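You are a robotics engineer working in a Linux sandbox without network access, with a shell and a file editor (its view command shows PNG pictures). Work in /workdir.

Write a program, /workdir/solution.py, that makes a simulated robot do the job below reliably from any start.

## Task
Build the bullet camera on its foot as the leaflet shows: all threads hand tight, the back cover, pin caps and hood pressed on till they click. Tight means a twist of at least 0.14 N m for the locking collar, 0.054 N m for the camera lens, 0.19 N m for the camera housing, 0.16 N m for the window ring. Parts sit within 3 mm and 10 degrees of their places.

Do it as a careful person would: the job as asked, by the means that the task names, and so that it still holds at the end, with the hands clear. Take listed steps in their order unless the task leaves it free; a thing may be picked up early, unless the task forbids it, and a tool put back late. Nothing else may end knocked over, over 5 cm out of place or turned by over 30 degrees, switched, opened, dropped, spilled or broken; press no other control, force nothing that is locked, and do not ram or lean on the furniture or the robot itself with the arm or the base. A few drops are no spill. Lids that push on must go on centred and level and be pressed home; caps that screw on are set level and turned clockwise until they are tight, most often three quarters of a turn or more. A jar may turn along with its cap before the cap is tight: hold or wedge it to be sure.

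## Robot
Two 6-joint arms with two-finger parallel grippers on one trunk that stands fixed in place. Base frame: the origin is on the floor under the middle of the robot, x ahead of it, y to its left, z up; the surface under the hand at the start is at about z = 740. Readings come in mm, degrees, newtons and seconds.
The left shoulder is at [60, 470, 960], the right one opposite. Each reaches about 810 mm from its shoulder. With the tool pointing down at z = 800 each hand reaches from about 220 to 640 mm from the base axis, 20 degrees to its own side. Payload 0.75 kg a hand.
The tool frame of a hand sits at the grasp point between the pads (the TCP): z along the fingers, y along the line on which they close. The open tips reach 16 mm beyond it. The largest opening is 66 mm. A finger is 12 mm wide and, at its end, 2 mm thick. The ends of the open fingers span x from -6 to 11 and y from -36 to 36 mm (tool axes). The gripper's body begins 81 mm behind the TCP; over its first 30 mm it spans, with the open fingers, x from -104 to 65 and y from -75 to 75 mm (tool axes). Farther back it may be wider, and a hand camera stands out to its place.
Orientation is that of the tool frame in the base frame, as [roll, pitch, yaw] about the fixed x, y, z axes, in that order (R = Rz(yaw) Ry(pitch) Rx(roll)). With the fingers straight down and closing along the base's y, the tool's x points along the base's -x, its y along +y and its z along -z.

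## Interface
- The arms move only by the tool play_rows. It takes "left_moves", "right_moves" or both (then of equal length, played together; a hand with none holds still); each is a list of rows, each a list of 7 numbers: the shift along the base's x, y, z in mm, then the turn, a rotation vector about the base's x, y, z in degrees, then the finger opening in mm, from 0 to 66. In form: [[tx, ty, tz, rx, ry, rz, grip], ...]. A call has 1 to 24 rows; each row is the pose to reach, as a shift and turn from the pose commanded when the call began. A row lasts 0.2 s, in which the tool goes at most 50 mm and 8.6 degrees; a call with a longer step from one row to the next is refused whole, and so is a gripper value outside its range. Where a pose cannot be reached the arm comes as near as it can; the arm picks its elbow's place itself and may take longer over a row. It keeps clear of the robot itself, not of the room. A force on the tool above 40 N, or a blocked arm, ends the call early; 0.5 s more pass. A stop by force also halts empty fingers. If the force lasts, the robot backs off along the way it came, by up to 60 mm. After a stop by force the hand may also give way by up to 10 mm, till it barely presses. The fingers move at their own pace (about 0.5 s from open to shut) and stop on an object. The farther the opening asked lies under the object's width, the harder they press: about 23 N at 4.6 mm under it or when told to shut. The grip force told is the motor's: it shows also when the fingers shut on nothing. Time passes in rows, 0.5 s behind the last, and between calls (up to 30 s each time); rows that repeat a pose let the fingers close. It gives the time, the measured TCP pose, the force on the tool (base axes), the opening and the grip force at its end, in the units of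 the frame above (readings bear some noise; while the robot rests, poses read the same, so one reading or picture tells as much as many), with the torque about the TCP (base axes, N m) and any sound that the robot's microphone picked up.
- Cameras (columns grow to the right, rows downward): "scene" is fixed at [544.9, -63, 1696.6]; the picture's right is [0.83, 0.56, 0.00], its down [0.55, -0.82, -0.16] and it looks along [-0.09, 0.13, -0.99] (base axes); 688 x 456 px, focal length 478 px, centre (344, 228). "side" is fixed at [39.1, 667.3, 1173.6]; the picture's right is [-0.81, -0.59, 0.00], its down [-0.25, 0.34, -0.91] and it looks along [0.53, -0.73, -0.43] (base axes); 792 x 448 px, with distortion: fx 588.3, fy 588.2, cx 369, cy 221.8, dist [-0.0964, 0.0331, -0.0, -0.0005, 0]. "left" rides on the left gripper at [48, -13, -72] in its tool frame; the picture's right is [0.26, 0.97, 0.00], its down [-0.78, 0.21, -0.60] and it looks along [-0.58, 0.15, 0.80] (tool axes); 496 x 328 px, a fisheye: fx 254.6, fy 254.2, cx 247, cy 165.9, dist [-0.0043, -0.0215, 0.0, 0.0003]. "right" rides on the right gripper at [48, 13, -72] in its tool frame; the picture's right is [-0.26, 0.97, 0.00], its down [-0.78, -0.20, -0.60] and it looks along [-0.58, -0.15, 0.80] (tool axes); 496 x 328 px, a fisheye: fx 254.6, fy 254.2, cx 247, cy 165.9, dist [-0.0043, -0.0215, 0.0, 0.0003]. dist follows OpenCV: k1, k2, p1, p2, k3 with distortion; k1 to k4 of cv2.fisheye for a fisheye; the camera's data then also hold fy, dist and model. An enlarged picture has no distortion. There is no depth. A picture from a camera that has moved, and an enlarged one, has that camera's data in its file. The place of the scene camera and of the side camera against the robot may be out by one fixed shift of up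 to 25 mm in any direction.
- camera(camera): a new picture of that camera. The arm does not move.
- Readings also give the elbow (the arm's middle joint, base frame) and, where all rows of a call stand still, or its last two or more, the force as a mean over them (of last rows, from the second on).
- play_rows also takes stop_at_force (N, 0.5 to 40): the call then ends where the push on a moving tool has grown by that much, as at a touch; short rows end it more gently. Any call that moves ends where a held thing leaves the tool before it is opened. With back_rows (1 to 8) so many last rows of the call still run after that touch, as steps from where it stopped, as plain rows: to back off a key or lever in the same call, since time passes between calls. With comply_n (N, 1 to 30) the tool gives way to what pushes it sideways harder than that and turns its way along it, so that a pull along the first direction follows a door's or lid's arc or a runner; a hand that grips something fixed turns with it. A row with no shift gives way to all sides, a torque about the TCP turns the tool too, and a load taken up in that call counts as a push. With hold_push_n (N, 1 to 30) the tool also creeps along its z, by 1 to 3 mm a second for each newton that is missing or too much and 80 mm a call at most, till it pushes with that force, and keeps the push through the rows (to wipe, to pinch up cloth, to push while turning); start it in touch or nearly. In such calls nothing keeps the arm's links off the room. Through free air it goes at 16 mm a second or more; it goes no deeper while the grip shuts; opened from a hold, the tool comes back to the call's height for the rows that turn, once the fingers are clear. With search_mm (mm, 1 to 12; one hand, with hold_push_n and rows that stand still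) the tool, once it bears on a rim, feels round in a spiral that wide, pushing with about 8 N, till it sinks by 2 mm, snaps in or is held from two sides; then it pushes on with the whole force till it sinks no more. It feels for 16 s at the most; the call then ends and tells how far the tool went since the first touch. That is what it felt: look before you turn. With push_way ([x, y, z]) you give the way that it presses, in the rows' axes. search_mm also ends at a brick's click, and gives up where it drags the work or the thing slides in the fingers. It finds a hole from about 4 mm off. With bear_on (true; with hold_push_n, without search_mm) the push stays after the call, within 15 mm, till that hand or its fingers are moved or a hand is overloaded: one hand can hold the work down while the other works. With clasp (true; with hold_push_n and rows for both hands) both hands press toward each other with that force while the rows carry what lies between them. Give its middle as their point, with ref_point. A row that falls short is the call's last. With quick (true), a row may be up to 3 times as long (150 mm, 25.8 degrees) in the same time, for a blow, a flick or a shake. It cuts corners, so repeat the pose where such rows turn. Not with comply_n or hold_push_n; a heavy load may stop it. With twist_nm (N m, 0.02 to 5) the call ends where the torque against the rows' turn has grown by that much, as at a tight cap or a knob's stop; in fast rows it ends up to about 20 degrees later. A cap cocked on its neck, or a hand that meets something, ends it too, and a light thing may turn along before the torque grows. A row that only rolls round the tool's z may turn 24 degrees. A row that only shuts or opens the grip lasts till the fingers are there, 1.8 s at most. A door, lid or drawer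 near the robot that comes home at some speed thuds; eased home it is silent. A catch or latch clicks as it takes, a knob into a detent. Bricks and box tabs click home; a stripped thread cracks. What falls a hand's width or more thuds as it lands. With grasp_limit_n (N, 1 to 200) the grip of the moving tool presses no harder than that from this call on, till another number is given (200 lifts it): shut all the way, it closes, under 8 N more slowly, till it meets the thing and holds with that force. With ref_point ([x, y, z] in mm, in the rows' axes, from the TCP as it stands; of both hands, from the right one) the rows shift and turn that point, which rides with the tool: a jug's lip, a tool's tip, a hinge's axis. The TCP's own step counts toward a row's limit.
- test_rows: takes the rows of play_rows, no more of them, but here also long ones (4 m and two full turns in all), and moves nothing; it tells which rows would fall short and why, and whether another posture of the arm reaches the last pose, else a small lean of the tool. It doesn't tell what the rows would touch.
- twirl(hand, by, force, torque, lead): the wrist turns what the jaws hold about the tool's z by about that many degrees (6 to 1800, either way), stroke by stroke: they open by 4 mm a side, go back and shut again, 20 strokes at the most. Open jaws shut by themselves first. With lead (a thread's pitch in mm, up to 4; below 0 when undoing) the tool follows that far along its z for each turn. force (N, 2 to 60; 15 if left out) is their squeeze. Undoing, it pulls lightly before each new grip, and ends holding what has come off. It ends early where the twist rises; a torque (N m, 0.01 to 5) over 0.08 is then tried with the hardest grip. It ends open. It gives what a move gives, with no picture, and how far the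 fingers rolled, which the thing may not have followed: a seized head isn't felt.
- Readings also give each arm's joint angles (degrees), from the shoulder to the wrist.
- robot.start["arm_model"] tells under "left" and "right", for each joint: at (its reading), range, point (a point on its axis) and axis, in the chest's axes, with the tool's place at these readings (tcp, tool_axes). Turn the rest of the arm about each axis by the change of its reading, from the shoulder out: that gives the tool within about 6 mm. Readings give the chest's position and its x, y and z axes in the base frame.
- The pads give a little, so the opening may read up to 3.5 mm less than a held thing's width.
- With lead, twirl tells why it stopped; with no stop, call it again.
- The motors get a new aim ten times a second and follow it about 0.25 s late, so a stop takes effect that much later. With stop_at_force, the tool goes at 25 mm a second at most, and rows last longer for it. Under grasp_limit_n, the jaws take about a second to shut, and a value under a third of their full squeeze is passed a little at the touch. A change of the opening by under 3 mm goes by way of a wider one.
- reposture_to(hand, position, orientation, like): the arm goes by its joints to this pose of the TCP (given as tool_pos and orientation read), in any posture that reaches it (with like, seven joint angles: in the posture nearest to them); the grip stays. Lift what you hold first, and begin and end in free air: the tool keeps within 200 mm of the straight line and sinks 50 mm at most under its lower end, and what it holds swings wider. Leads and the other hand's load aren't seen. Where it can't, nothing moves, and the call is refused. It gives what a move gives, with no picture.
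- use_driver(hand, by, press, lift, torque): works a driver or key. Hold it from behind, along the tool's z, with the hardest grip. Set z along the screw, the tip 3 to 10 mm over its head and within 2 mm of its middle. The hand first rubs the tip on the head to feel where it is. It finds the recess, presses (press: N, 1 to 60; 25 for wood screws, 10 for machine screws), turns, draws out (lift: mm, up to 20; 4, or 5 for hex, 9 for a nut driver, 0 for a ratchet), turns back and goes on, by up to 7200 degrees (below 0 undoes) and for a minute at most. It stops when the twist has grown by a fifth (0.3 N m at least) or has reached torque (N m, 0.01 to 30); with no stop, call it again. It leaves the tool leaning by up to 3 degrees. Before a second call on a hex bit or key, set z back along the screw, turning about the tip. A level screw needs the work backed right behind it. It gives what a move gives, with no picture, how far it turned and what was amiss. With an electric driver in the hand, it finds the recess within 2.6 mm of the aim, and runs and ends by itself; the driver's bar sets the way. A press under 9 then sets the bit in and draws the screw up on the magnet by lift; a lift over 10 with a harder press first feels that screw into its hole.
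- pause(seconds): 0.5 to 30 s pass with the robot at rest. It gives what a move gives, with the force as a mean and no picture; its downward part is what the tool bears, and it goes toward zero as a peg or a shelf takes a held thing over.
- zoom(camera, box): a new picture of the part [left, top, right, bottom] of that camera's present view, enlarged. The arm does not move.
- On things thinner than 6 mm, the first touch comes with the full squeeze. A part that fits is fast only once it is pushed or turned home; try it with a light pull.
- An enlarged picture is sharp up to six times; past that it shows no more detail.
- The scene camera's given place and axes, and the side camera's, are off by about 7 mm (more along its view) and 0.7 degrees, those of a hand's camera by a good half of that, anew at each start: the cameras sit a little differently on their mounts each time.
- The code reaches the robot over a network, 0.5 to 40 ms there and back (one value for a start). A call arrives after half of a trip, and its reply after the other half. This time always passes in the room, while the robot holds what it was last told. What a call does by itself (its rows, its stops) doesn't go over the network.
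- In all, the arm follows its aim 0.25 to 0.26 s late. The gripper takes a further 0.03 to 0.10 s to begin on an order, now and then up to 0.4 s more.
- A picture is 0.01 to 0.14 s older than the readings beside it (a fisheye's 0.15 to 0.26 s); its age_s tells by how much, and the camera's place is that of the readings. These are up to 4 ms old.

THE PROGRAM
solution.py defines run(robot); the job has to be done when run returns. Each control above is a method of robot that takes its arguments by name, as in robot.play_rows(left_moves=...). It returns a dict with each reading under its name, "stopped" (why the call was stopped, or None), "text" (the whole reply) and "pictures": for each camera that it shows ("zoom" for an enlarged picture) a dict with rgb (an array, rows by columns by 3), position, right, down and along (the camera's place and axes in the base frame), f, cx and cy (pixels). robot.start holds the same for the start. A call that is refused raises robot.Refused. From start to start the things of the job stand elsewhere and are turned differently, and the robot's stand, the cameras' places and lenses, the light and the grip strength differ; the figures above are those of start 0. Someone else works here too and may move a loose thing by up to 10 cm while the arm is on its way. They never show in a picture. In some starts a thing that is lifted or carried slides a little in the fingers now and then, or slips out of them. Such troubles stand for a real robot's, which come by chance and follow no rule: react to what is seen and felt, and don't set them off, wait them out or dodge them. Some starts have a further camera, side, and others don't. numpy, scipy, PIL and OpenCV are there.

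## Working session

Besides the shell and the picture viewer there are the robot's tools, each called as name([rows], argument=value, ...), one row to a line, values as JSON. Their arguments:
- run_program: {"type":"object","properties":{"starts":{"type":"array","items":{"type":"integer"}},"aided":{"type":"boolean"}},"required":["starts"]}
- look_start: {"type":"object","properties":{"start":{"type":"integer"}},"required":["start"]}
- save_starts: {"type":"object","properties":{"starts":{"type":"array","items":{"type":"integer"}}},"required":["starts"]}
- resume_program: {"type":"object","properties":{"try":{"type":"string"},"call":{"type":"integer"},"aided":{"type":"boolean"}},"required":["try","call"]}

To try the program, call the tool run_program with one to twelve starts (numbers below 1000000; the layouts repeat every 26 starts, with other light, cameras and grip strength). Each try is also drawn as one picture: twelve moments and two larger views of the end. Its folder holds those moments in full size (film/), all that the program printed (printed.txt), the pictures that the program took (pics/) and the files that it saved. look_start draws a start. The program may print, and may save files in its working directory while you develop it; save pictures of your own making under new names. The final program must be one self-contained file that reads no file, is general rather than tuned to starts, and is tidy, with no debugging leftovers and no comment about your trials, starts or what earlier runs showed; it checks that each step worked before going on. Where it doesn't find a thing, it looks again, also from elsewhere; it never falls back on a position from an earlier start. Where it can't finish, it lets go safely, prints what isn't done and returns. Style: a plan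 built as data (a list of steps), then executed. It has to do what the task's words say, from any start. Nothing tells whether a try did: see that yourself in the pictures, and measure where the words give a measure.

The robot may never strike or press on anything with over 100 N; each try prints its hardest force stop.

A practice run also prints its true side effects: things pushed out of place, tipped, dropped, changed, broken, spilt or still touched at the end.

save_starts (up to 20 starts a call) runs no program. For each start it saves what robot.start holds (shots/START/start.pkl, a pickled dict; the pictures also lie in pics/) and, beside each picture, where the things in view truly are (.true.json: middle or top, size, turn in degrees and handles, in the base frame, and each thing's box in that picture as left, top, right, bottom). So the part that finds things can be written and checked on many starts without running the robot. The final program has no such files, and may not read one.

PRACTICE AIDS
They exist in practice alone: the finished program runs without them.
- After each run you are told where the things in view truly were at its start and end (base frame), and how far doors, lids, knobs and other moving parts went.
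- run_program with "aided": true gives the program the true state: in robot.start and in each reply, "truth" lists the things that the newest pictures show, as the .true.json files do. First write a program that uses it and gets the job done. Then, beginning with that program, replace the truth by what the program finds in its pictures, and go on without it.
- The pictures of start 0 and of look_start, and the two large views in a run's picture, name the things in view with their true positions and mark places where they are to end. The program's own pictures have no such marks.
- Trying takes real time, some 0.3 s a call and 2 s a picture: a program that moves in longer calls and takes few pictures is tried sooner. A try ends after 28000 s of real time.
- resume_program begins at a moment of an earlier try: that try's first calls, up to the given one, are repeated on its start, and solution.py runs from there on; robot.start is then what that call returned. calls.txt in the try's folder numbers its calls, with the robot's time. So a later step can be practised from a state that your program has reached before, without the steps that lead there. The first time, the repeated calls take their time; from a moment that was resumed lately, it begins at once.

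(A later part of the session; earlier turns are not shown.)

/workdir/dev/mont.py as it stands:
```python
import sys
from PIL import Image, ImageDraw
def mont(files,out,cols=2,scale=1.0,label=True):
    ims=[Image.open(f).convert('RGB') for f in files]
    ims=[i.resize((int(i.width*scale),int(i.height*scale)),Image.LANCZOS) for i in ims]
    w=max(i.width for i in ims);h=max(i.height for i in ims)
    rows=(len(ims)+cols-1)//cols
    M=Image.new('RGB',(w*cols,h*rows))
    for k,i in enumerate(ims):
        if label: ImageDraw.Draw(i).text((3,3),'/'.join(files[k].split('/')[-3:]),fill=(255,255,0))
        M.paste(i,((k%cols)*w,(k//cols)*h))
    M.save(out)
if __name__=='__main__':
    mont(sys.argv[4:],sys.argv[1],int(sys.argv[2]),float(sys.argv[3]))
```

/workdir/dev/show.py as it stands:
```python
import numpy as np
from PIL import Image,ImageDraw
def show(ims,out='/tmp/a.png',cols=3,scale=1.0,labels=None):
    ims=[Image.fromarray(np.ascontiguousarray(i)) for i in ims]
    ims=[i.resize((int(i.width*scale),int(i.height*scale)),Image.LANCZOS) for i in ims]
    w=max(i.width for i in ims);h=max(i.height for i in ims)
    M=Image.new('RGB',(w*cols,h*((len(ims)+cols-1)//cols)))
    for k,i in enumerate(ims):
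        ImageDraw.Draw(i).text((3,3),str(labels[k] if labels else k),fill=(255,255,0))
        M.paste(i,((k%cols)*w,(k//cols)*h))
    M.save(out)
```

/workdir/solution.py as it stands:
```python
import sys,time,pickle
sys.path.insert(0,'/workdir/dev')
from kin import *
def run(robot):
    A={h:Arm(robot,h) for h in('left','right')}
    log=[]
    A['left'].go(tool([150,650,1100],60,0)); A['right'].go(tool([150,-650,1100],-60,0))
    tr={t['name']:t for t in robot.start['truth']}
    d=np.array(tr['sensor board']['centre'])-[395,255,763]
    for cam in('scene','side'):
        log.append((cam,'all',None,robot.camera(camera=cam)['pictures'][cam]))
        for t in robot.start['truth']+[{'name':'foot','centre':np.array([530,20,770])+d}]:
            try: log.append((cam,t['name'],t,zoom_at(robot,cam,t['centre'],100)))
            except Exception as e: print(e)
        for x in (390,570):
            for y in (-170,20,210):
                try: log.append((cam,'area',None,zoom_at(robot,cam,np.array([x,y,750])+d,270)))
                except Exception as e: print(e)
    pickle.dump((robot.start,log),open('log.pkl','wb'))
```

View /tmp/a.png

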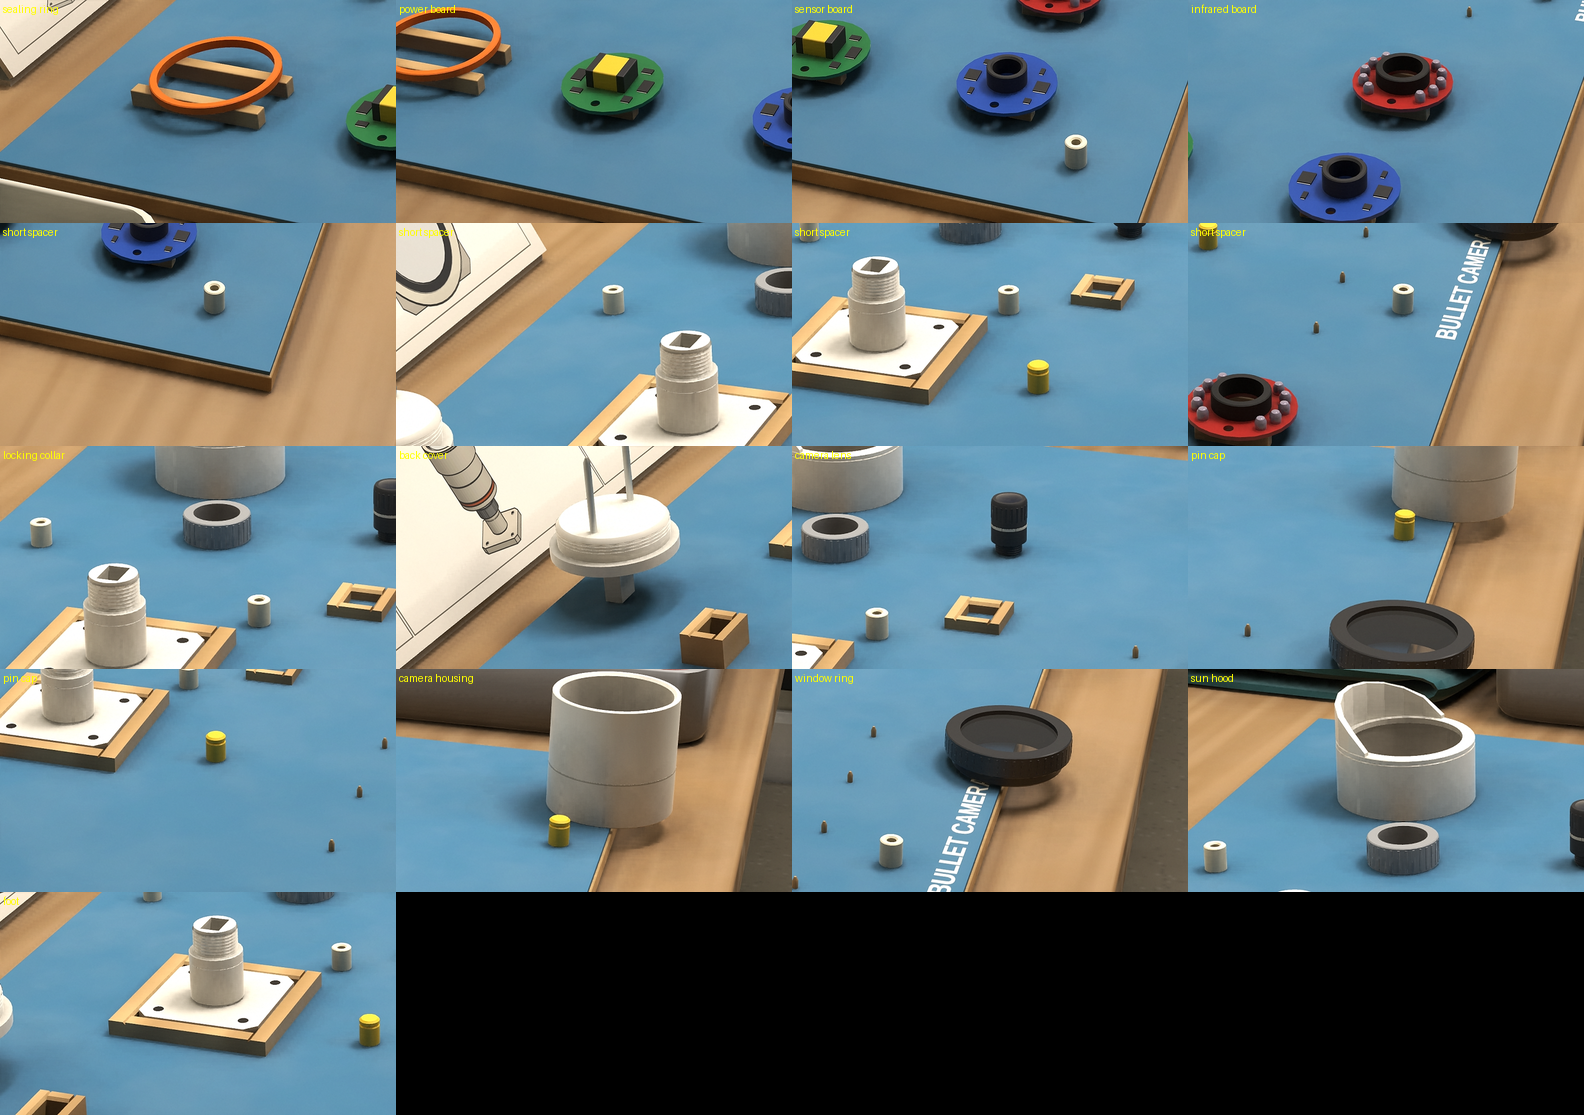

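View /tmp/b.png

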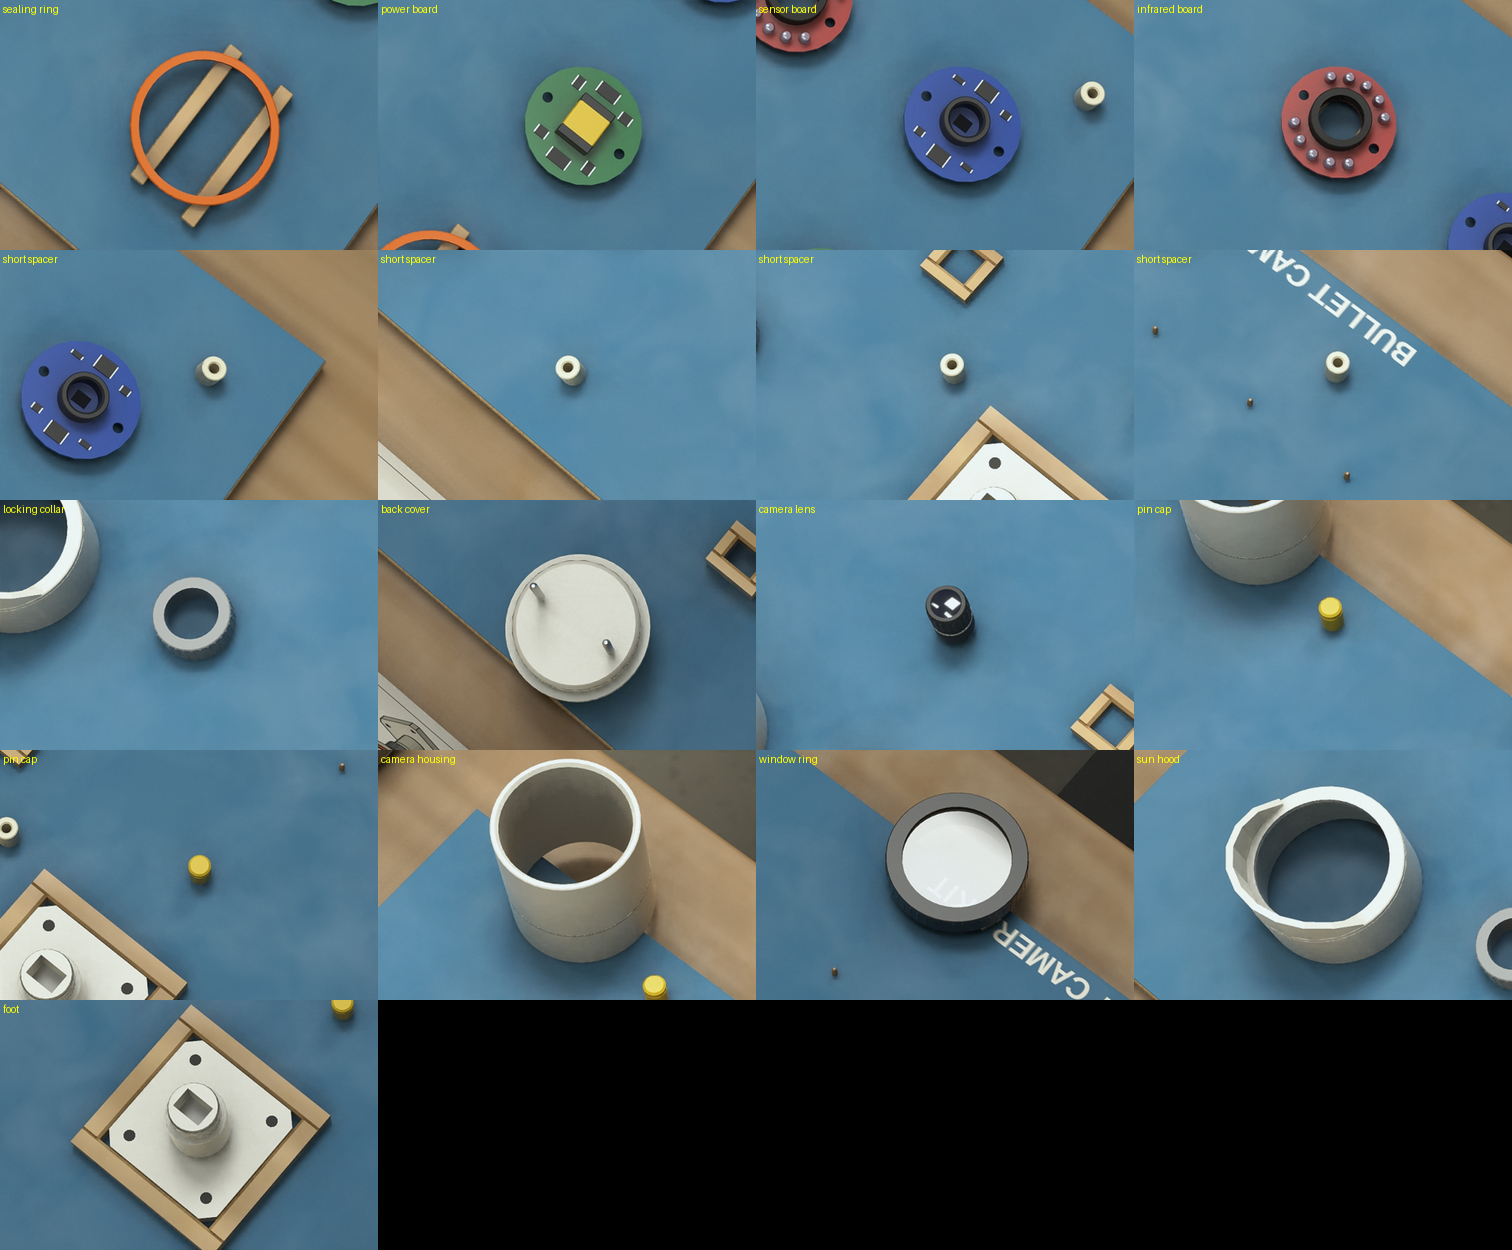

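```bash
cd /workdir && cat > /tmp/v.py <<'E'
import sys,pickle
sys.path.insert(0,'dev')
from show import show
st,log=pickle.load(open(f'runs/010_start2/log.pkl','rb'))
for t in st['truth']: print(t)
print(st['text'][:3000])
E
python /tmp/v.py; python dev/mont.py /tmp/a.png 2 1.0 runs/003_start0/pics/00[1-4]_zoom.png
```

```text
{'name': 'sealing ring', 'centre': [575.0, 251.0, 760.0], 'size': [56.0, 56.0, 4.0], 'yaw': -90.0, 'tilt': 0, 'foot_top_z': [758.0, 762.0]}
{'name': 'power board', 'centre': [485.0, 255.0, 763.0], 'size': [45.0, 45.0, 10.0], 'yaw': -90.0, 'tilt': 0, 'foot_top_z': [758.0, 768.0]}
{'name': 'sensor board', 'centre': [395.0, 255.0, 763.0], 'size': [45.0, 45.0, 10.0], 'yaw': -90.0, 'tilt': 0, 'foot_top_z': [758.0, 768.0]}
{'name': 'infrared board', 'centre': [395.0, 175.0, 762.0], 'size': [45.0, 45.0, 9.0], 'yaw': -90.0, 'tilt': 0, 'foot_top_z': [758.0, 767.0]}
{'name': 'short spacer', 'centre': [354.0, 287.0, 755.0], 'size': [9.0, 9.0, 11.0], 'yaw': 67.0, 'tilt': 0, 'foot_top_z': [750.0, 761.0]}
{'name': 'short spacer', 'centre': [610.0, -89.0, 755.0], 'size': [9.0, 9.0, 11.0], 'yaw': -68.0, 'tilt': 0, 'foot_top_z': [750.0, 761.0]}
{'name': 'short spacer', 'centre': [491.0, -38.0, 755.0], 'size': [9.0, 9.0, 11.0], 'yaw': -168.0, 'tilt': 0, 'foot_top_z': [750.0, 761.0]}
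{'name': 'short spacer', 'centre': [353.0, 65.0, 755.0], 'size': [9.0, 9.0, 11.0], 'yaw': -36.0, 'tilt': 0, 'foot_top_z': [750.0, 761.0]}
{'name': 'locking collar', 'centre': [538.0, -119.0, 756.0], 'size': [30.0, 30.0, 12.0], 'yaw': -149.0, 'tilt': 0, 'foot_top_z': [750.0, 762.0]}
{'name': 'back cover', 'centre': [613.0, 113.0, 788.0], 'size': [56.0, 56.0, 76.0], 'yaw': -88.0, 'tilt': 0, 'foot_top_z': [750.0, 826.0]}
{'name': 'camera lens', 'centre': [463.0, -140.0, 763.0], 'size': [16.0, 16.0, 26.0], 'yaw': 60.0, 'tilt': 0, 'foot_top_z': [750.0, 776.0]}
{'name': 'pin cap', 'centre': [340.0, -168.0, 756.0], 'size': [9.0, 9.0, 12.0], 'yaw': -104.0, 'tilt': 0, 'foot_top_z': [750.0, 762.0]}
{'name': 'pin cap', 'centre': [455.0, 31.0, 756.0], 'size': [9.0, 9.0, 12.0], 'yaw': 123.0, 'tilt': 0, 'foot_top_z': [750.0, 762.0]}
{'name': 'camera housing', 'centre': [325.0, -219.0, 777.0], 'size': [56.0, 56.0, 54.0], 'yaw': 92.0, 'tilt': 0, 'foot_top_z': [750.0, 804.0]}
{'name': 'window ring', 'centre': [322.0, -39.0, 758.0], 'size': [56.0, 56.0, 16.0], 'yaw': 133.0, 'tilt': 0, 'foot_top_z': [750.0, 766.0]}
{'name': 'sun hood', 'centre': [562.0, -191.0, 773.0], 'size': [62.0, 62.0, 47.0], 'yaw': -105.0, 'tilt': 0, 'foot_top_z': [750.0, 797.0]}
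time: 0.0
left_tool_pos: [310.5, 169.8, 1052.0]
left_orientation: [179.1, -0.8, 179.9]
left_force: [-0.2, -0.2, -0.7]
left_moment: [0.03, -0.02, 0.01]
left_grip_width: 65.9
left_gripper_force: 0.1
left_joint angles: [50.1, 6.9, 0.0, 82.9, 0.0, 91.4, 50.0]
left_elbow: [121.0, 396.9, 1251.1]
right_tool_pos: [330.8, -123.6, 1030.4]
right_orientation: [-179.0, -0.8, -179.8]
right_force: [-0.8, 0.3, 0.2]
right_moment: [0.0, -0.01, 0.04]
right_grip_width: 65.9
right_gripper_force: 0.1
right_joint angles: [52.0, 16.9, 0.0, 73.0, 0.1, 91.4, 51.7]
right_elbow: [149.0, -355.9, 1230.0]
chest position: [0.0, 0.2, 960.1]
chest axes: [[1.0, 0.0, 0.0], [0.0, 1.0, 0.0], [0.0, 0.0, 1.0]]
```

View /tmp/a.png

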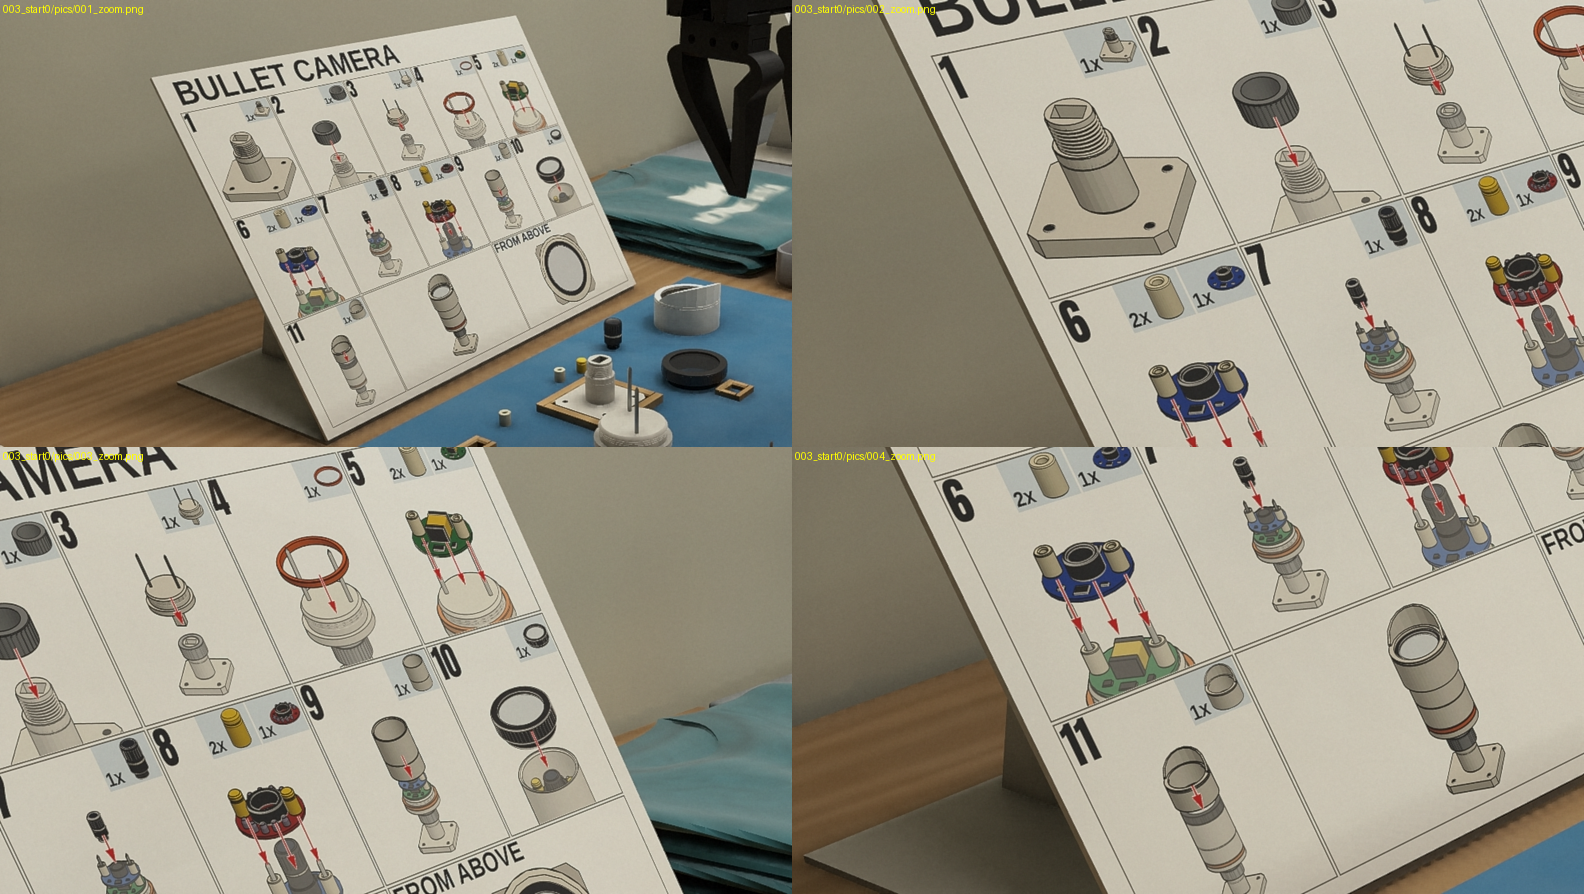

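```bash
cd /workdir && cat > /tmp/v.py <<'E'
import sys,pickle
sys.path.insert(0,'dev')
from show import show
st,log=pickle.load(open(f'runs/006_start12/log.pkl','rb'))
print([(i,l[0]) for i,l in enumerate(log)])
L=[l for l in log if l[0] not in ('grip','tips','tips_side','hand')][:12]
show([l[2]['rgb'] for l in L],'/tmp/a.png',4,0.8,[l[0] for l in L])
E
python /tmp/v.py
```

```text
[(0, 'sealing ring'), (1, 'power board'), (2, 'sensor board'), (3, 'infrared board'), (4, 'short spacer'), (5, 'short spacer'), (6, 'short spacer'), (7, 'short spacer'), (8, 'locking collar'), (9, 'back cover'), (10, 'camera lens'), (11, 'pin cap'), (12, 'pin cap'), (13, 'camera housing'), (14, 'window ring'), (15, 'sun hood'), (16, 'foot'), (17, 'grip'), (18, 'tips'), (19, 'tips_side'), (20, 'hand'), (21, 'grip'), (22, 'tips'), (23, 'tips_side'), (24, 'hand'), (25, 'grip'), (26, 'tips'), (27, 'tips_side'), (28, 'hand'), (29, 'grip'), (30, 'tips'), (31, 'tips_side'), (32, 'hand'), (33, 'grip'), (34, 'tips'), (35, 'tips_side'), (36, 'hand')]
```

View /tmp/a.png

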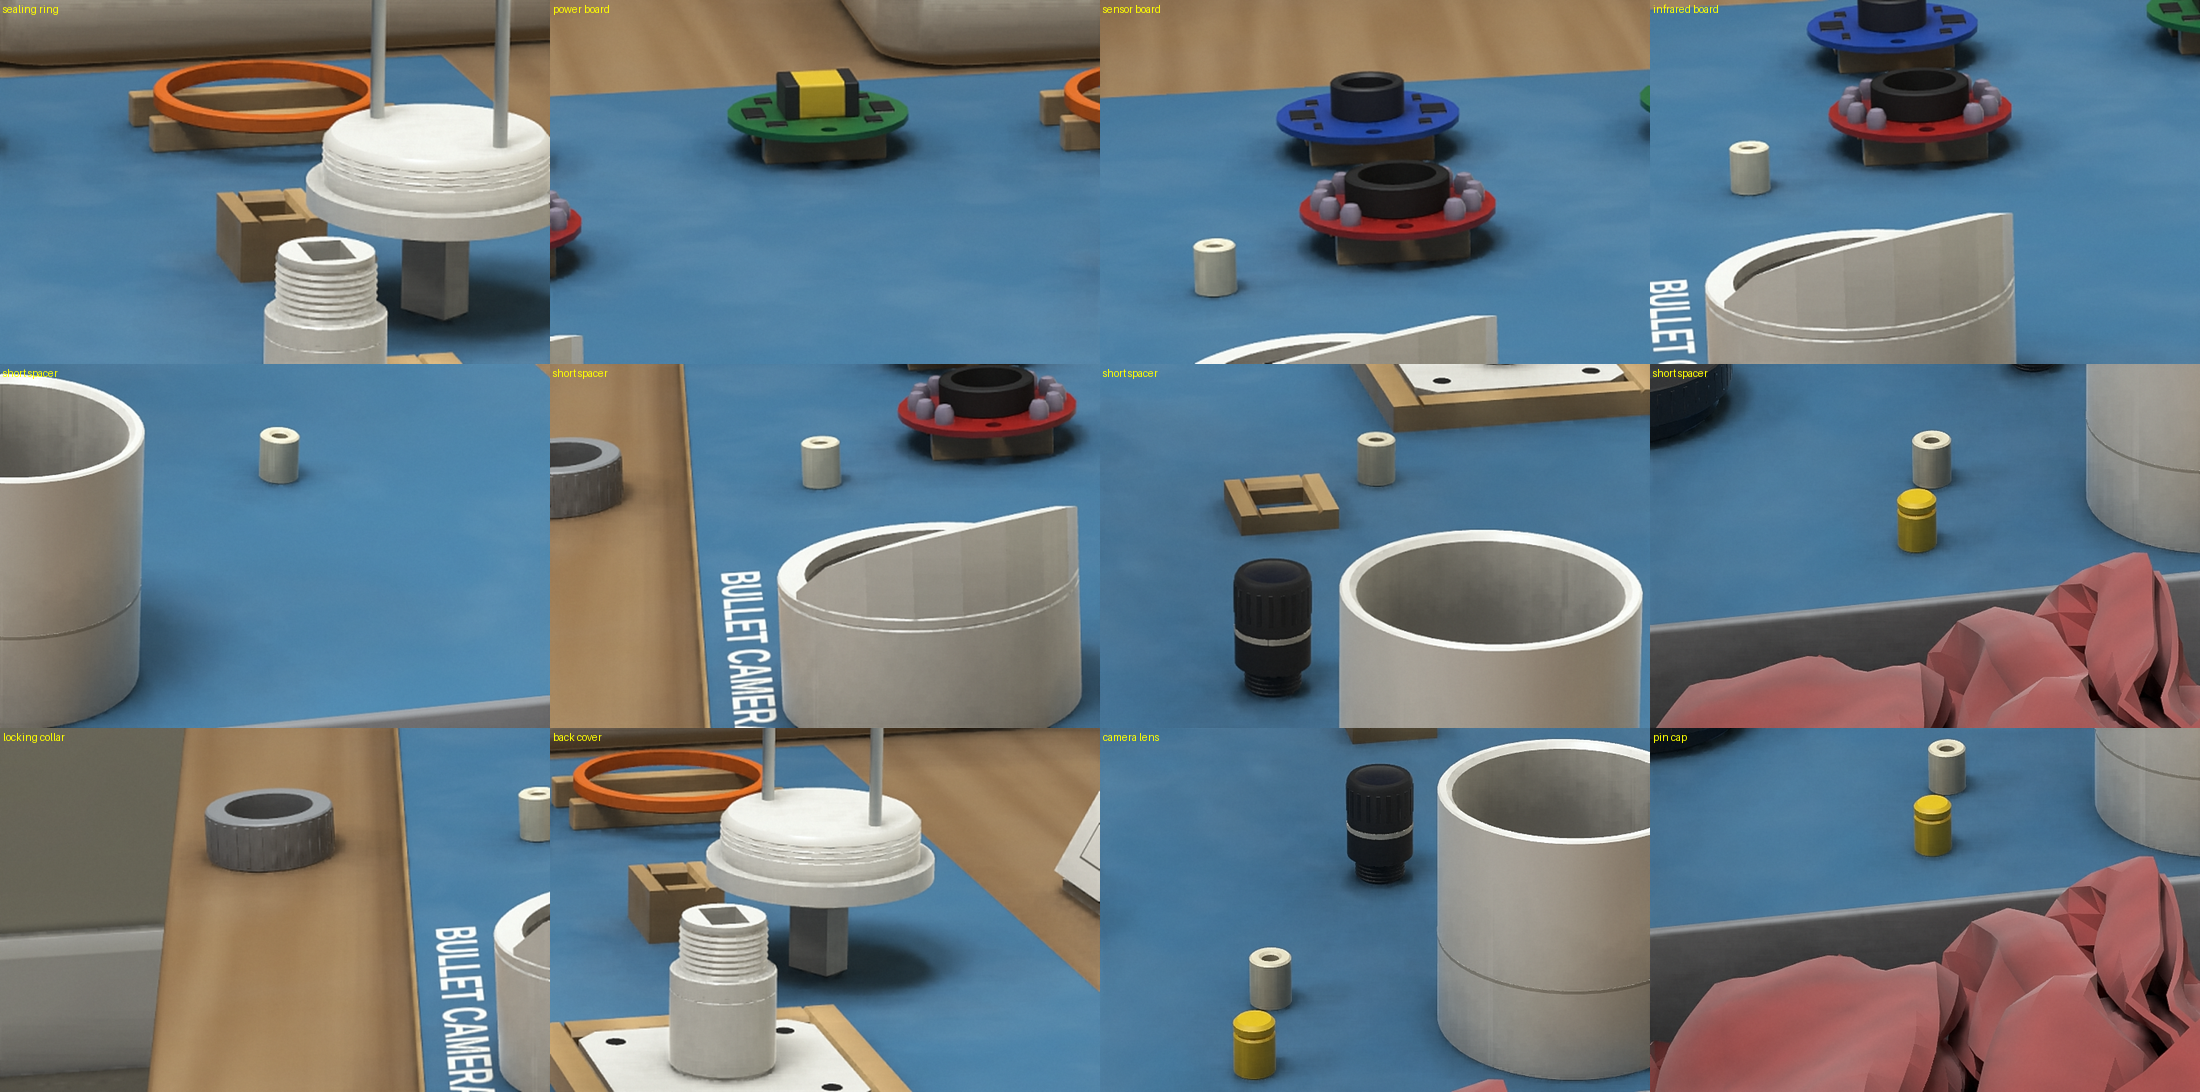

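```bash
mkdir -p /workdir/src && cd /workdir && cat > src/a_maths.py <<'E'
"""Build the bullet camera on its foot, in the order of the leaflet.

Lengths are in mm, angles in degrees, poses are 4 x 4 matrices.
"""
import itertools
from dataclasses import dataclass, field

import cv2
import numpy as np
from scipy.spatial import ConvexHull
from scipy.spatial.transform import Rotation

cv2.setNumThreads(1)


# ---------------------------------------------------------------- poses

UP = np.array([0.0, 0.0, 1.0])
norm = np.linalg.norm


def unit(v):
    v = np.asarray(v, float)
    return v / (norm(v, axis=-1, keepdims=True) + 1e-12)


def rot(vector):
    return cv2.Rodrigues(np.radians(np.asarray(vector, float)))[0]


def rotvec(R):
    return np.degrees(Rotation.from_matrix(R[:3, :3]).as_rotvec())


def pose(p=(0, 0, 0), R=None):
    T = np.eye(4)
    T[:3, 3] = p
    if R is not None:
        T[:3, :3] = R
    return T


def turn(x=0.0, y=0.0, z=0.0):
    return pose(R=rot([x, y, z]))


def lift(z):
    return pose((0, 0, z))


def inv(T):
    return pose(-T[:3, :3].T @ T[:3, 3], T[:3, :3].T)


def apply(T, points):
    return np.asarray(points, float) @ T[:3, :3].T + T[:3, 3]


def nudged(T, step):
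    """T shifted by step[:3] and turned about its own origin by step[3:], both in outer axes."""
    return pose(T[:3, 3] + step[:3], rot(step[3:]) @ T[:3, :3])


def gap(A, B):
    """The step that nudges A into B."""
    return np.r_[B[:3, 3] - A[:3, 3], rotvec(B[:3, :3] @ A[:3, :3].T)]


def swing(a, b):
    """The shortest turn that takes direction a to direction b."""
    axis = np.cross(a, b)
    if norm(axis) < 1e-9:
        axis = np.cross(a, [0.6, 0.8, 0.0]) + np.cross(a, [0.0, 0.0, 0.1])
    return rot(unit(axis) * angle(a, b))


def angle(a, b):
    return float(np.degrees(np.arccos(np.clip(unit(a) @ unit(b), -1, 1))))


def wrap(a, period=360.0):
    return (a + period / 2) % period - period / 2


def yaw_of(T):
    return float(np.degrees(np.arctan2(T[1, 0] - T[0, 1], T[0, 0] + T[1, 1])))
E
cat > src/b_shapes.py <<'E'
# ---------------------------------------------------------------- shapes

class Shape:
    """A rigid shape: turned profiles and convex blocks, with points along its edges.

    An edge point holds its place, its tangent, the normals of the two faces that meet there,
    whether it shows as a crease (and not only as an outline), and a tag.
    """

    def __init__(self, step=1.5):
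        self.step = step
        self.bands = np.zeros((0, 6))       # x, y, r0, z0, r1, z1
        self.walls = []                     # x, y, r, z0, z1, tag
        self.blocks = []                    # planes n . p + d <= 0
        self.edges = np.zeros((0, 14))
        self.tags = []

    def _tag(self, name):
        self.tags.append(name)
        return len(self.tags) - 1

    def _add(self, points, tangent, face_a, face_b, crease, name):
        columns = [np.broadcast_to(v, points.shape) for v in (points, tangent, face_a, face_b)]
        marks = np.tile([crease, self._tag(name)], (len(points), 1))
        self.edges = np.vstack([self.edges, np.hstack(columns + [marks])])

    def circle(self, r, z, at=(0, 0), faces=((0, 1), (0, 1)), crease=True):
        count = int(np.clip(2 * np.pi * r / self.step, 16, 120))
        a = np.arange(count) * 2 * np.pi / count
        out = np.c_[np.cos(a), np.sin(a), 0 * a]
        self._add(out * r + [*at, z], np.cross(UP, out), *(out * n[0] + UP * n[1] for n in faces),
                  crease, f"circle {r} {z} {at}")
        return self

    def line(self, a, b, faces=(UP, UP), crease=True):
        a, b = np.array(a, float), np.array(b, float)
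        count = int(np.clip(norm(b - a) / self.step, 3, 100))
        t = (np.arange(count) + 0.5)[:, None] / count
        self._add(a + t * (b - a), unit(b - a), *faces, crease, f"line {a} {b}")
        return self

    def lathe(self, profile, at=(0, 0)):
        """A turned solid. The corners (r, z[, mark]) go up the outside and down the inside.

        The mark "crease" makes a corner show from all sides, "hidden" keeps it and the wall above
        it out of the edges.
        """
        corners = np.array([c[:2] for c in profile], float)
        ahead = np.roll(corners, -1, axis=0)
        normals = unit(np.c_[ahead[:, 1] - corners[:, 1], corners[:, 0] - ahead[:, 0]])
        for i, ((r, z), (r1, z1)) in enumerate(zip(corners, ahead)):
            mark = profile[i][2:]
            if r > 0 or r1 > 0:
                self.bands = np.vstack([self.bands, [*at, r, z, r1, z1]])
            if "hidden" in mark:
                continue
            if r > 0.5:
                self.circle(r, z, at, (normals[i - 1], normals[i]), "crease" in mark)
            if r == r1 and z1 > z + 1.4:
                self.walls.append((*at, r, z, z1, self._tag(f"wall {r} {z} {at}")))
        return self

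    def block(self, corners):
        planes = ConvexHull(np.array(corners, float)).equations
        self.blocks.append(np.unique(planes.round(6), axis=0))
        return self

    def box(self, x, y, z, crease=True, edges=True):
        spans = np.array([sorted(x), sorted(y), sorted(z)], float)
        self.block(list(itertools.product(*spans)))
        for axis, i, j in itertools.product(range(3 if edges else 0), (0, 1), (0, 1)):
            u, v = (axis + 1) % 3, (axis + 2) % 3
            ends = np.zeros((2, 3))
            ends[:, axis], ends[:, u], ends[:, v] = spans[axis], spans[u, i], spans[v, j]
            self.line(*ends, (np.eye(3)[u] * (2 * i - 1), np.eye(3)[v] * (2 * j - 1)), crease)
        return self

    def outline(self, eye):
        """The edge points that face the eye: places, tangents, outward directions and tags."""
        e = self.edges
        sight = unit(eye - e[:, :3])
        a, b = (sight * e[:, 6:9]).sum(1), (sight * e[:, 9:12]).sum(1)
        front, back = np.maximum(a, b), np.minimum(a, b)
        e = e[(front > 0.08) & ((back < 0) | (e[:, 12] > 0))]
        parts = [np.c_[e[:, :6], unit(e[:, 6:9] + e[:, 9:12]), e[:, 13]]]
        for x, y, r, z0, z1, tag in self.walls:
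            d = eye[:2] - (x, y)
            if norm(d) < max(1.1 * r, 0.12 * abs(eye[2] - z0)):
                continue
            count = int(max(2, (z1 - z0) / self.step))
            rows = np.zeros((2, count, 10))
            for row, side in zip(rows, (-1, 1)):
                a = np.arctan2(d[1], d[0]) + side * np.arccos(r / norm(d))
                row[:] = (x + r * np.cos(a), y + r * np.sin(a), 0, 0, 0, 1, np.cos(a), np.sin(a), 0, tag)
                row[:, 2] = z0 + (z1 - z0) * (np.arange(count) + 0.5) / count
            parts.append(rows.reshape(-1, 10))
        rows = np.vstack(parts)
        return rows[:, :3], rows[:, 3:6], rows[:, 6:9], rows[:, 9].astype(int)

    def hides(self, points, eye):
        """Which of the points this shape hides from the eye."""
        ray = eye - points
        hidden = np.zeros(len(points), bool)
        if len(self.bands):
            x, y, r0, z0, r1, z1 = self.bands.T
            px, py, pz = points[:, :1] - x, points[:, 1:2] - y, points[:, 2:]
            dx, dy, dz = ray[:, :1], ray[:, 1:2], ray[:, 2:] + 1e-9
            flat = z0 == z1
            t = (z0 - pz) / dz
            r = np.hypot(px + t * dx, py + t * dy)
            hit = flat & (t > 0) & (t < 1) & ((r - r0) * (r - r1) < 0)
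            slope = (r1 - r0) / np.where(flat, 1, z1 - z0)
            pr, dr = r0 + slope * (pz - z0), slope * dz
            a, b, c = dx * dx + dy * dy - dr * dr + 1e-9, px * dx + py * dy - pr * dr, px * px + py * py - pr * pr
            square = b * b - a * c
            for side in (-1, 1):
                t = (side * np.sqrt(np.abs(square)) - b) / a
                z = pz + t * dz
                hit |= (square > 0) & (t > 0) & (t < 1) & ((z - z0) * (z - z1) < 0)
            hidden |= hit.any(1)
        for planes in self.blocks:
            height, rate = points @ planes[:, :3].T + planes[:, 3], ray @ planes[:, :3].T + 1e-9
            t = -height / rate
            enter, leave = np.where(rate < 0, t, 0).max(1), np.where(rate > 0, t, 1).min(1)
            hidden |= np.maximum(enter, 0) < np.minimum(leave, 1)
        return hidden
E
cat > src/d_vision.py <<'E'
# ---------------------------------------------------------------- fitting shapes to pictures

def camera_pose(picture):
    U, _, V = np.linalg.svd(np.array([picture[k] for k in ("right", "down", "along")]).T)
    return pose(picture["position"], U @ V)


def project(lens, points):
    """Pixels of points that are given in the camera's frame."""
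    x, y, z = np.moveaxis(points, -1, 0)
    if lens.get("model") == "fisheye":
        r = np.hypot(x, y) + 1e-9
        a = np.arctan2(r, z)
        scale = a * (1 + sum(k * a ** (2 * i + 2) for i, k in enumerate(lens["dist"]))) / r
    else:
        scale = 1 / np.maximum(z, 1e-3)
    return np.stack([lens["f"] * x * scale + lens["cx"],
                     lens.get("fy", lens["f"]) * y * scale + lens["cy"]], -1) - PIXEL_CENTRE


PIXEL_CENTRE = 0.5


class View:
    """A picture, the pose of its camera, and the shapes (with poses) that may hide things in it."""

    def __init__(self, picture, T, screens=()):
        self.lens = {k: v for k, v in picture.items() if k != "rgb"}
        self.rgb = picture["rgb"]
        self.T = T
        self.screens = list(screens)
        self.image = cv2.GaussianBlur(np.sqrt(self.rgb.astype(np.float32) + 20) * 20, (0, 0), 0.7)
        self.fields = {}

    def pixels(self, points):
        return project(self.lens, apply(inv(self.T), points))

    def within(self, pixels, margin=3):
        size = np.array(self.rgb.shape[1::-1])
        return ((pixels > margin) & (pixels < size - 1 - margin)).all(-1)

    def scale(self, point):
        """Pixels to a mm at that point."""
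        return self.lens["f"] / norm(point - self.T[:3, 3])

    def sample(self, image, pixels):
        flat = pixels.reshape(len(pixels), -1, 2).astype(np.float32)
        values = cv2.remap(image, flat, None, cv2.INTER_LINEAR, borderMode=cv2.BORDER_REPLICATE)
        return values.reshape(*pixels.shape[:-1], -1)

    def field(self, blur):
        """Edge strength by direction (as a doubled angle), spread over about blur pixels."""
        if blur not in self.fields:
            image = cv2.GaussianBlur(self.image, (0, 0), 0.5 * blur)
            gx, gy = (cv2.Scharr(image, -1, *d) * (np.hypot(0.5 * blur, 1.0) / 12.8) for d in ((1, 0), (0, 1)))
            xx, yy, xy = (gx * gx).sum(2), (gy * gy).sum(2), (gx * gy).sum(2)
            total = xx + yy
            peak = cv2.dilate(total, np.ones((2 * int(1.5 * blur) + 1,) * 2, np.uint8))
            self.fields[blur] = np.dstack([xx - yy, 2 * xy]) / (np.sqrt(total * peak) + 14 ** 2)[..., None]
        return self.fields[blur]

    def edges_of(self, shape, T, others=()):
        """The shape's edge points that show in this picture: places, tangents (shape frame), tags."""
        eye = apply(inv(T), self.T[:3, 3])
        points, tangents, out, tags = shape.outline(eye)
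        keep = np.flatnonzero(self.within(self.pixels(apply(T, points))))
        for screen, at in [(shape, T), *others, *self.screens]:
            if len(keep):
                loose = points[keep] + 0.1 * out[keep] + 0.3 * unit(eye - points[keep])
                keep = keep[~screen.hides(apply(inv(at) @ T, loose), apply(inv(at), self.T[:3, 3]))]
        return points[keep], tangents[keep], tags[keep]

    def normals(self, points, tangents):
        pixels = self.pixels(points)
        along = unit(self.pixels(points + 0.05 * tangents) - pixels)
        return pixels, along[:, ::-1] * (1, -1)

    def offsets(self, pixels, normals, reach):
        """How far along its normal each point has an edge of the picture, and how clear that is."""
        steps = np.arange(-int(reach) - 2, int(reach) + 3, dtype=float)
        sideways = normals[:, ::-1] * (1, -1)
        grid = pixels[:, None] + steps[:, None] * normals[:, None]
        rows = [self.sample(self.image, grid + k * sideways[:, None]) for k in (-1.5, 0, 1.5)]
        profile = sum(rows) / 3
        across = norm(profile[:, 2:] - profile[:, :-2], axis=2)
        lengthwise = norm(rows[2] - rows[0], axis=2)[:, 2:-2] / 1.5
        left, mid, right = across[:, :-2], across[:, 1:-1], across[:, 2:]
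        strength = np.maximum(mid - 1.2 * lengthwise, 0) * (mid >= left) * (mid > right)
        clear = strength / (strength + 14) * (strength > 4)
        best = (clear * np.exp(-1.5 * (steps[2:-2] / reach) ** 2)).argmax(1)
        pick = np.arange(len(pixels)), best
        fine = 0.5 * (left - right)[pick] / np.minimum((left - 2 * mid + right)[pick], -1e-6)
        return steps[2:-2][best] + np.clip(fine, -0.5, 0.5), clear[pick]


@dataclass
class Fit:
    T: np.ndarray
    share: float = 0.0                      # of the visible edge points, how many lie on edges
    count: int = 0
    weight: np.ndarray = None               # information that the pictures give on a nudge of T


def best_shift(view, pixels, normals, reach):
    """The shift in the picture, of reach pixels at most, that lays the points best on edges."""
    blur = 1.5 if reach < 20 else 2.5 if reach < 45 else 4.0
    stride = max(1, len(pixels) // 160)
    pixels, normals = pixels[::stride], normals[::stride]
    ticks = np.arange(-(reach // blur), reach // blur + 1) * blur
    shifts = np.stack(np.meshgrid(ticks, ticks), -1).reshape(-1, 2)
    shifts = shifts[norm(shifts, axis=1) <= reach + 0.1]
    doubled = np.c_[normals[:, 0] ** 2 - normals[:, 1] ** 2, 2 * normals[:, 0] * normals[:, 1]]
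    values = (view.sample(view.field(blur), pixels[:, None] + shifts) * doubled[:, None]).sum(2)
    scores = np.maximum(values, -0.2).mean(0) - 0.04 * (norm(shifts, axis=1) / max(reach, 1)) ** 2
    return shifts[scores.argmax()], scores.max()


def fit(shape, views, T, sigma, search=0.0, others=(), prior=None, reaches=(7, 5, 4, 3, 2.5, 2, 2)):
    """Move the shape from pose T till its edges lie on those of the pictures.

    sigma tells how sure the prior pose (T unless given) is along and about the outer axes; search
    is how far, in mm, the shape may lie from T across the line of sight.
    """
    prior = T if prior is None else prior
    stiff = np.diag(1 / np.asarray(sigma, float) ** 2)
    result = Fit(T, weight=np.zeros((6, 6)))
    for i, reach in enumerate((None,) * (search > 0) + tuple(reaches)):
        if i < 2 or i % 3 == 0:
            seen = [(view, *view.edges_of(shape, T, others)[:2]) for view in views]
            seen = [entry for entry in seen if len(entry[1]) >= 6]
            if not seen:
                return Fit(T, weight=np.zeros((6, 6)))
        weight, pull, good, count = np.zeros((6, 6)), np.zeros(6), 0.0, 0
        for view, points, tangents in seen:
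            points = apply(T, points)
            pixels, normals = view.normals(points, tangents @ T[:3, :3].T)
            if reach is None:
                shift, _ = best_shift(view, pixels, normals, min(90, search * view.scale(points.mean(0))))
                offsets, trust = normals @ shift, np.full(len(points), 0.3)
            else:
                offsets, clear = view.offsets(pixels, normals, reach)
                trust = clear / (1 + (offsets / (0.35 * reach)) ** 2) ** 2 / (0.5 * reach) ** 2
                good += ((clear > 0) & (np.abs(offsets) < 1.3)).sum()
            slope = np.stack([((view.pixels(points + 0.01 * e) - pixels) * normals).sum(1) * 100
                              for e in np.eye(3)], 1)
            J = np.c_[slope, np.radians(np.cross(points - T[:3, 3], slope))]
            trust = trust * min(1.0, 150 / len(points)) * 2
            weight += J.T @ (J * trust[:, None])
            pull += J.T @ (offsets * trust)
            count += len(points)
        T = nudged(T, np.linalg.solve(weight + stiff, pull + stiff @ gap(T, prior)))
        result = Fit(T, good / count, count, weight)
    return result
E
cat > dev/build.py <<'E'
import sys,glob,os
src=sorted(glob.glob('/workdir/src/*.py'))
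def cat(files): return '\n\n'.join(open(f).read().rstrip()+'\n' for f in files)
lib=[f for f in src if not os.path.basename(f).startswith('z_')]
open('/workdir/dev/lib.py','w').write(cat(lib))
if len(sys.argv)>1:
    extra=[f for f in src if os.path.basename(f).startswith('z_')] if sys.argv[1]=='final' else sys.argv[1:]
    open('/workdir/solution.py','w').write(cat(lib+extra))
E
cat > dev/draw.py <<'E'
import numpy as np,cv2
from lib import *
from show import show
def overlay(view,items,scale=1,crop=None,others=(),col=None):
    """items: [(shape,T)]"""
    im=cv2.resize(view.rgb,None,fx=scale,fy=scale,interpolation=cv2.INTER_CUBIC) if scale!=1 else view.rgb.copy()
    im=np.ascontiguousarray(im)
    allp=[]
    for k,(s,T) in enumerate(items):
        oth=[o for j,o in enumerate(items) if j!=k]+list(others)
        p,t,g=view.edges_of(s,T,oth)
        if not len(p): continue
        u,n=view.normals(apply(T,p),t@T[:3,:3].T)
        o,c=view.offsets(u,n,2)
        for a,oo,cc in zip(u,o,c):
            q=((a+.5)*scale-.5)
            cv2.circle(im,(int(round(q[0]*8)),int(round(q[1]*8))),5,(0,255,0) if cc>0 and abs(oo)<1.3 else (255,0,255),-1,cv2.LINE_AA,3)
        allp.append(u)
    if crop and allp:
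        u=allp[0]*scale; c=(u.min(0)+u.max(0))/2; x0,y0=[int(max(0,min(c[i]-crop/2,im.shape[1-i]-crop))) for i in(0,1)]
        im=im[y0:y0+crop,x0:x0+crop]
    return im
E
python dev/build.py; cat > /tmp/v.py <<'E'
import sys,pickle
sys.path.insert(0,'dev')
from draw import *
st,log=pickle.load(open(f'runs/010_start2/log.pkl','rb'))
for i in (0,1,24,25): print({k:v for k,v in log[i][3].items() if k!='rgb'})
# rectify scene 'area' zooms on z=750
out=np.zeros((800,1400,3),np.uint8)
ys=20+350-np.arange(1400)*.5; xs=680-np.arange(800)*.5
Y,X=np.meshgrid(ys,xs)
for l in log[18:24]:
    v=View(l[3],camera_pose(l[3]))
    u=v.pixels(np.stack([X,Y,0*X+750],-1).reshape(-1,3)).reshape(800,1400,2).astype(np.float32)
    m=v.within(u); r=cv2.remap(v.rgb,u,None,cv2.INTER_LINEAR); out[m]=r[m]
from PIL import Image
Image.fromarray(out).save('/tmp/a.png')
E
python /tmp/v.py
```

```text
{'position': array([ 637.5,  213.3, 1640.7]), 'right': array([-0.6319,  0.7751,  0.    ]), 'down': array([ 0.739 ,  0.6024, -0.3017]), 'along': array([-0.2339, -0.1906, -0.9534]), 'f': 556.5, 'cx': 344.0, 'cy': 228.0, 'age_s': 0.117}
{'position': array([ 637.5,  213.3, 1640.7]), 'right': array([-0.6319,  0.7751,  0.    ]), 'down': array([ 0.739 ,  0.6024, -0.3017]), 'along': array([-0.2339, -0.1906, -0.9534]), 'f': 4029.9, 'cx': 17.4, 'cy': -924.6, 'age_s': 0.09}
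{'position': array([ 219.8,  733.9, 1151.9]), 'right': array([-0.9591, -0.2831,  0.    ]), 'down': array([-0.1047,  0.3548, -0.9291]), 'along': array([ 0.2631, -0.891 , -0.3699]), 'f': 536.1, 'cx': 369.0, 'cy': 221.8, 'fy': 536.0, 'dist': array([-0.0964,  0.0331, -0.    , -0.0005,  0.    ]), 'model': 'radial', 'age_s': 0.107}
{'position': array([ 219.8,  733.9, 1151.9]), 'right': array([-0.9591, -0.2831,  0.    ]), 'down': array([-0.1047,  0.3548, -0.9291]), 'along': array([ 0.2631, -0.891 , -0.3699]), 'f': 3053.7, 'cx': 1332.2, 'cy': -490.2, 'age_s': 0.09}
```

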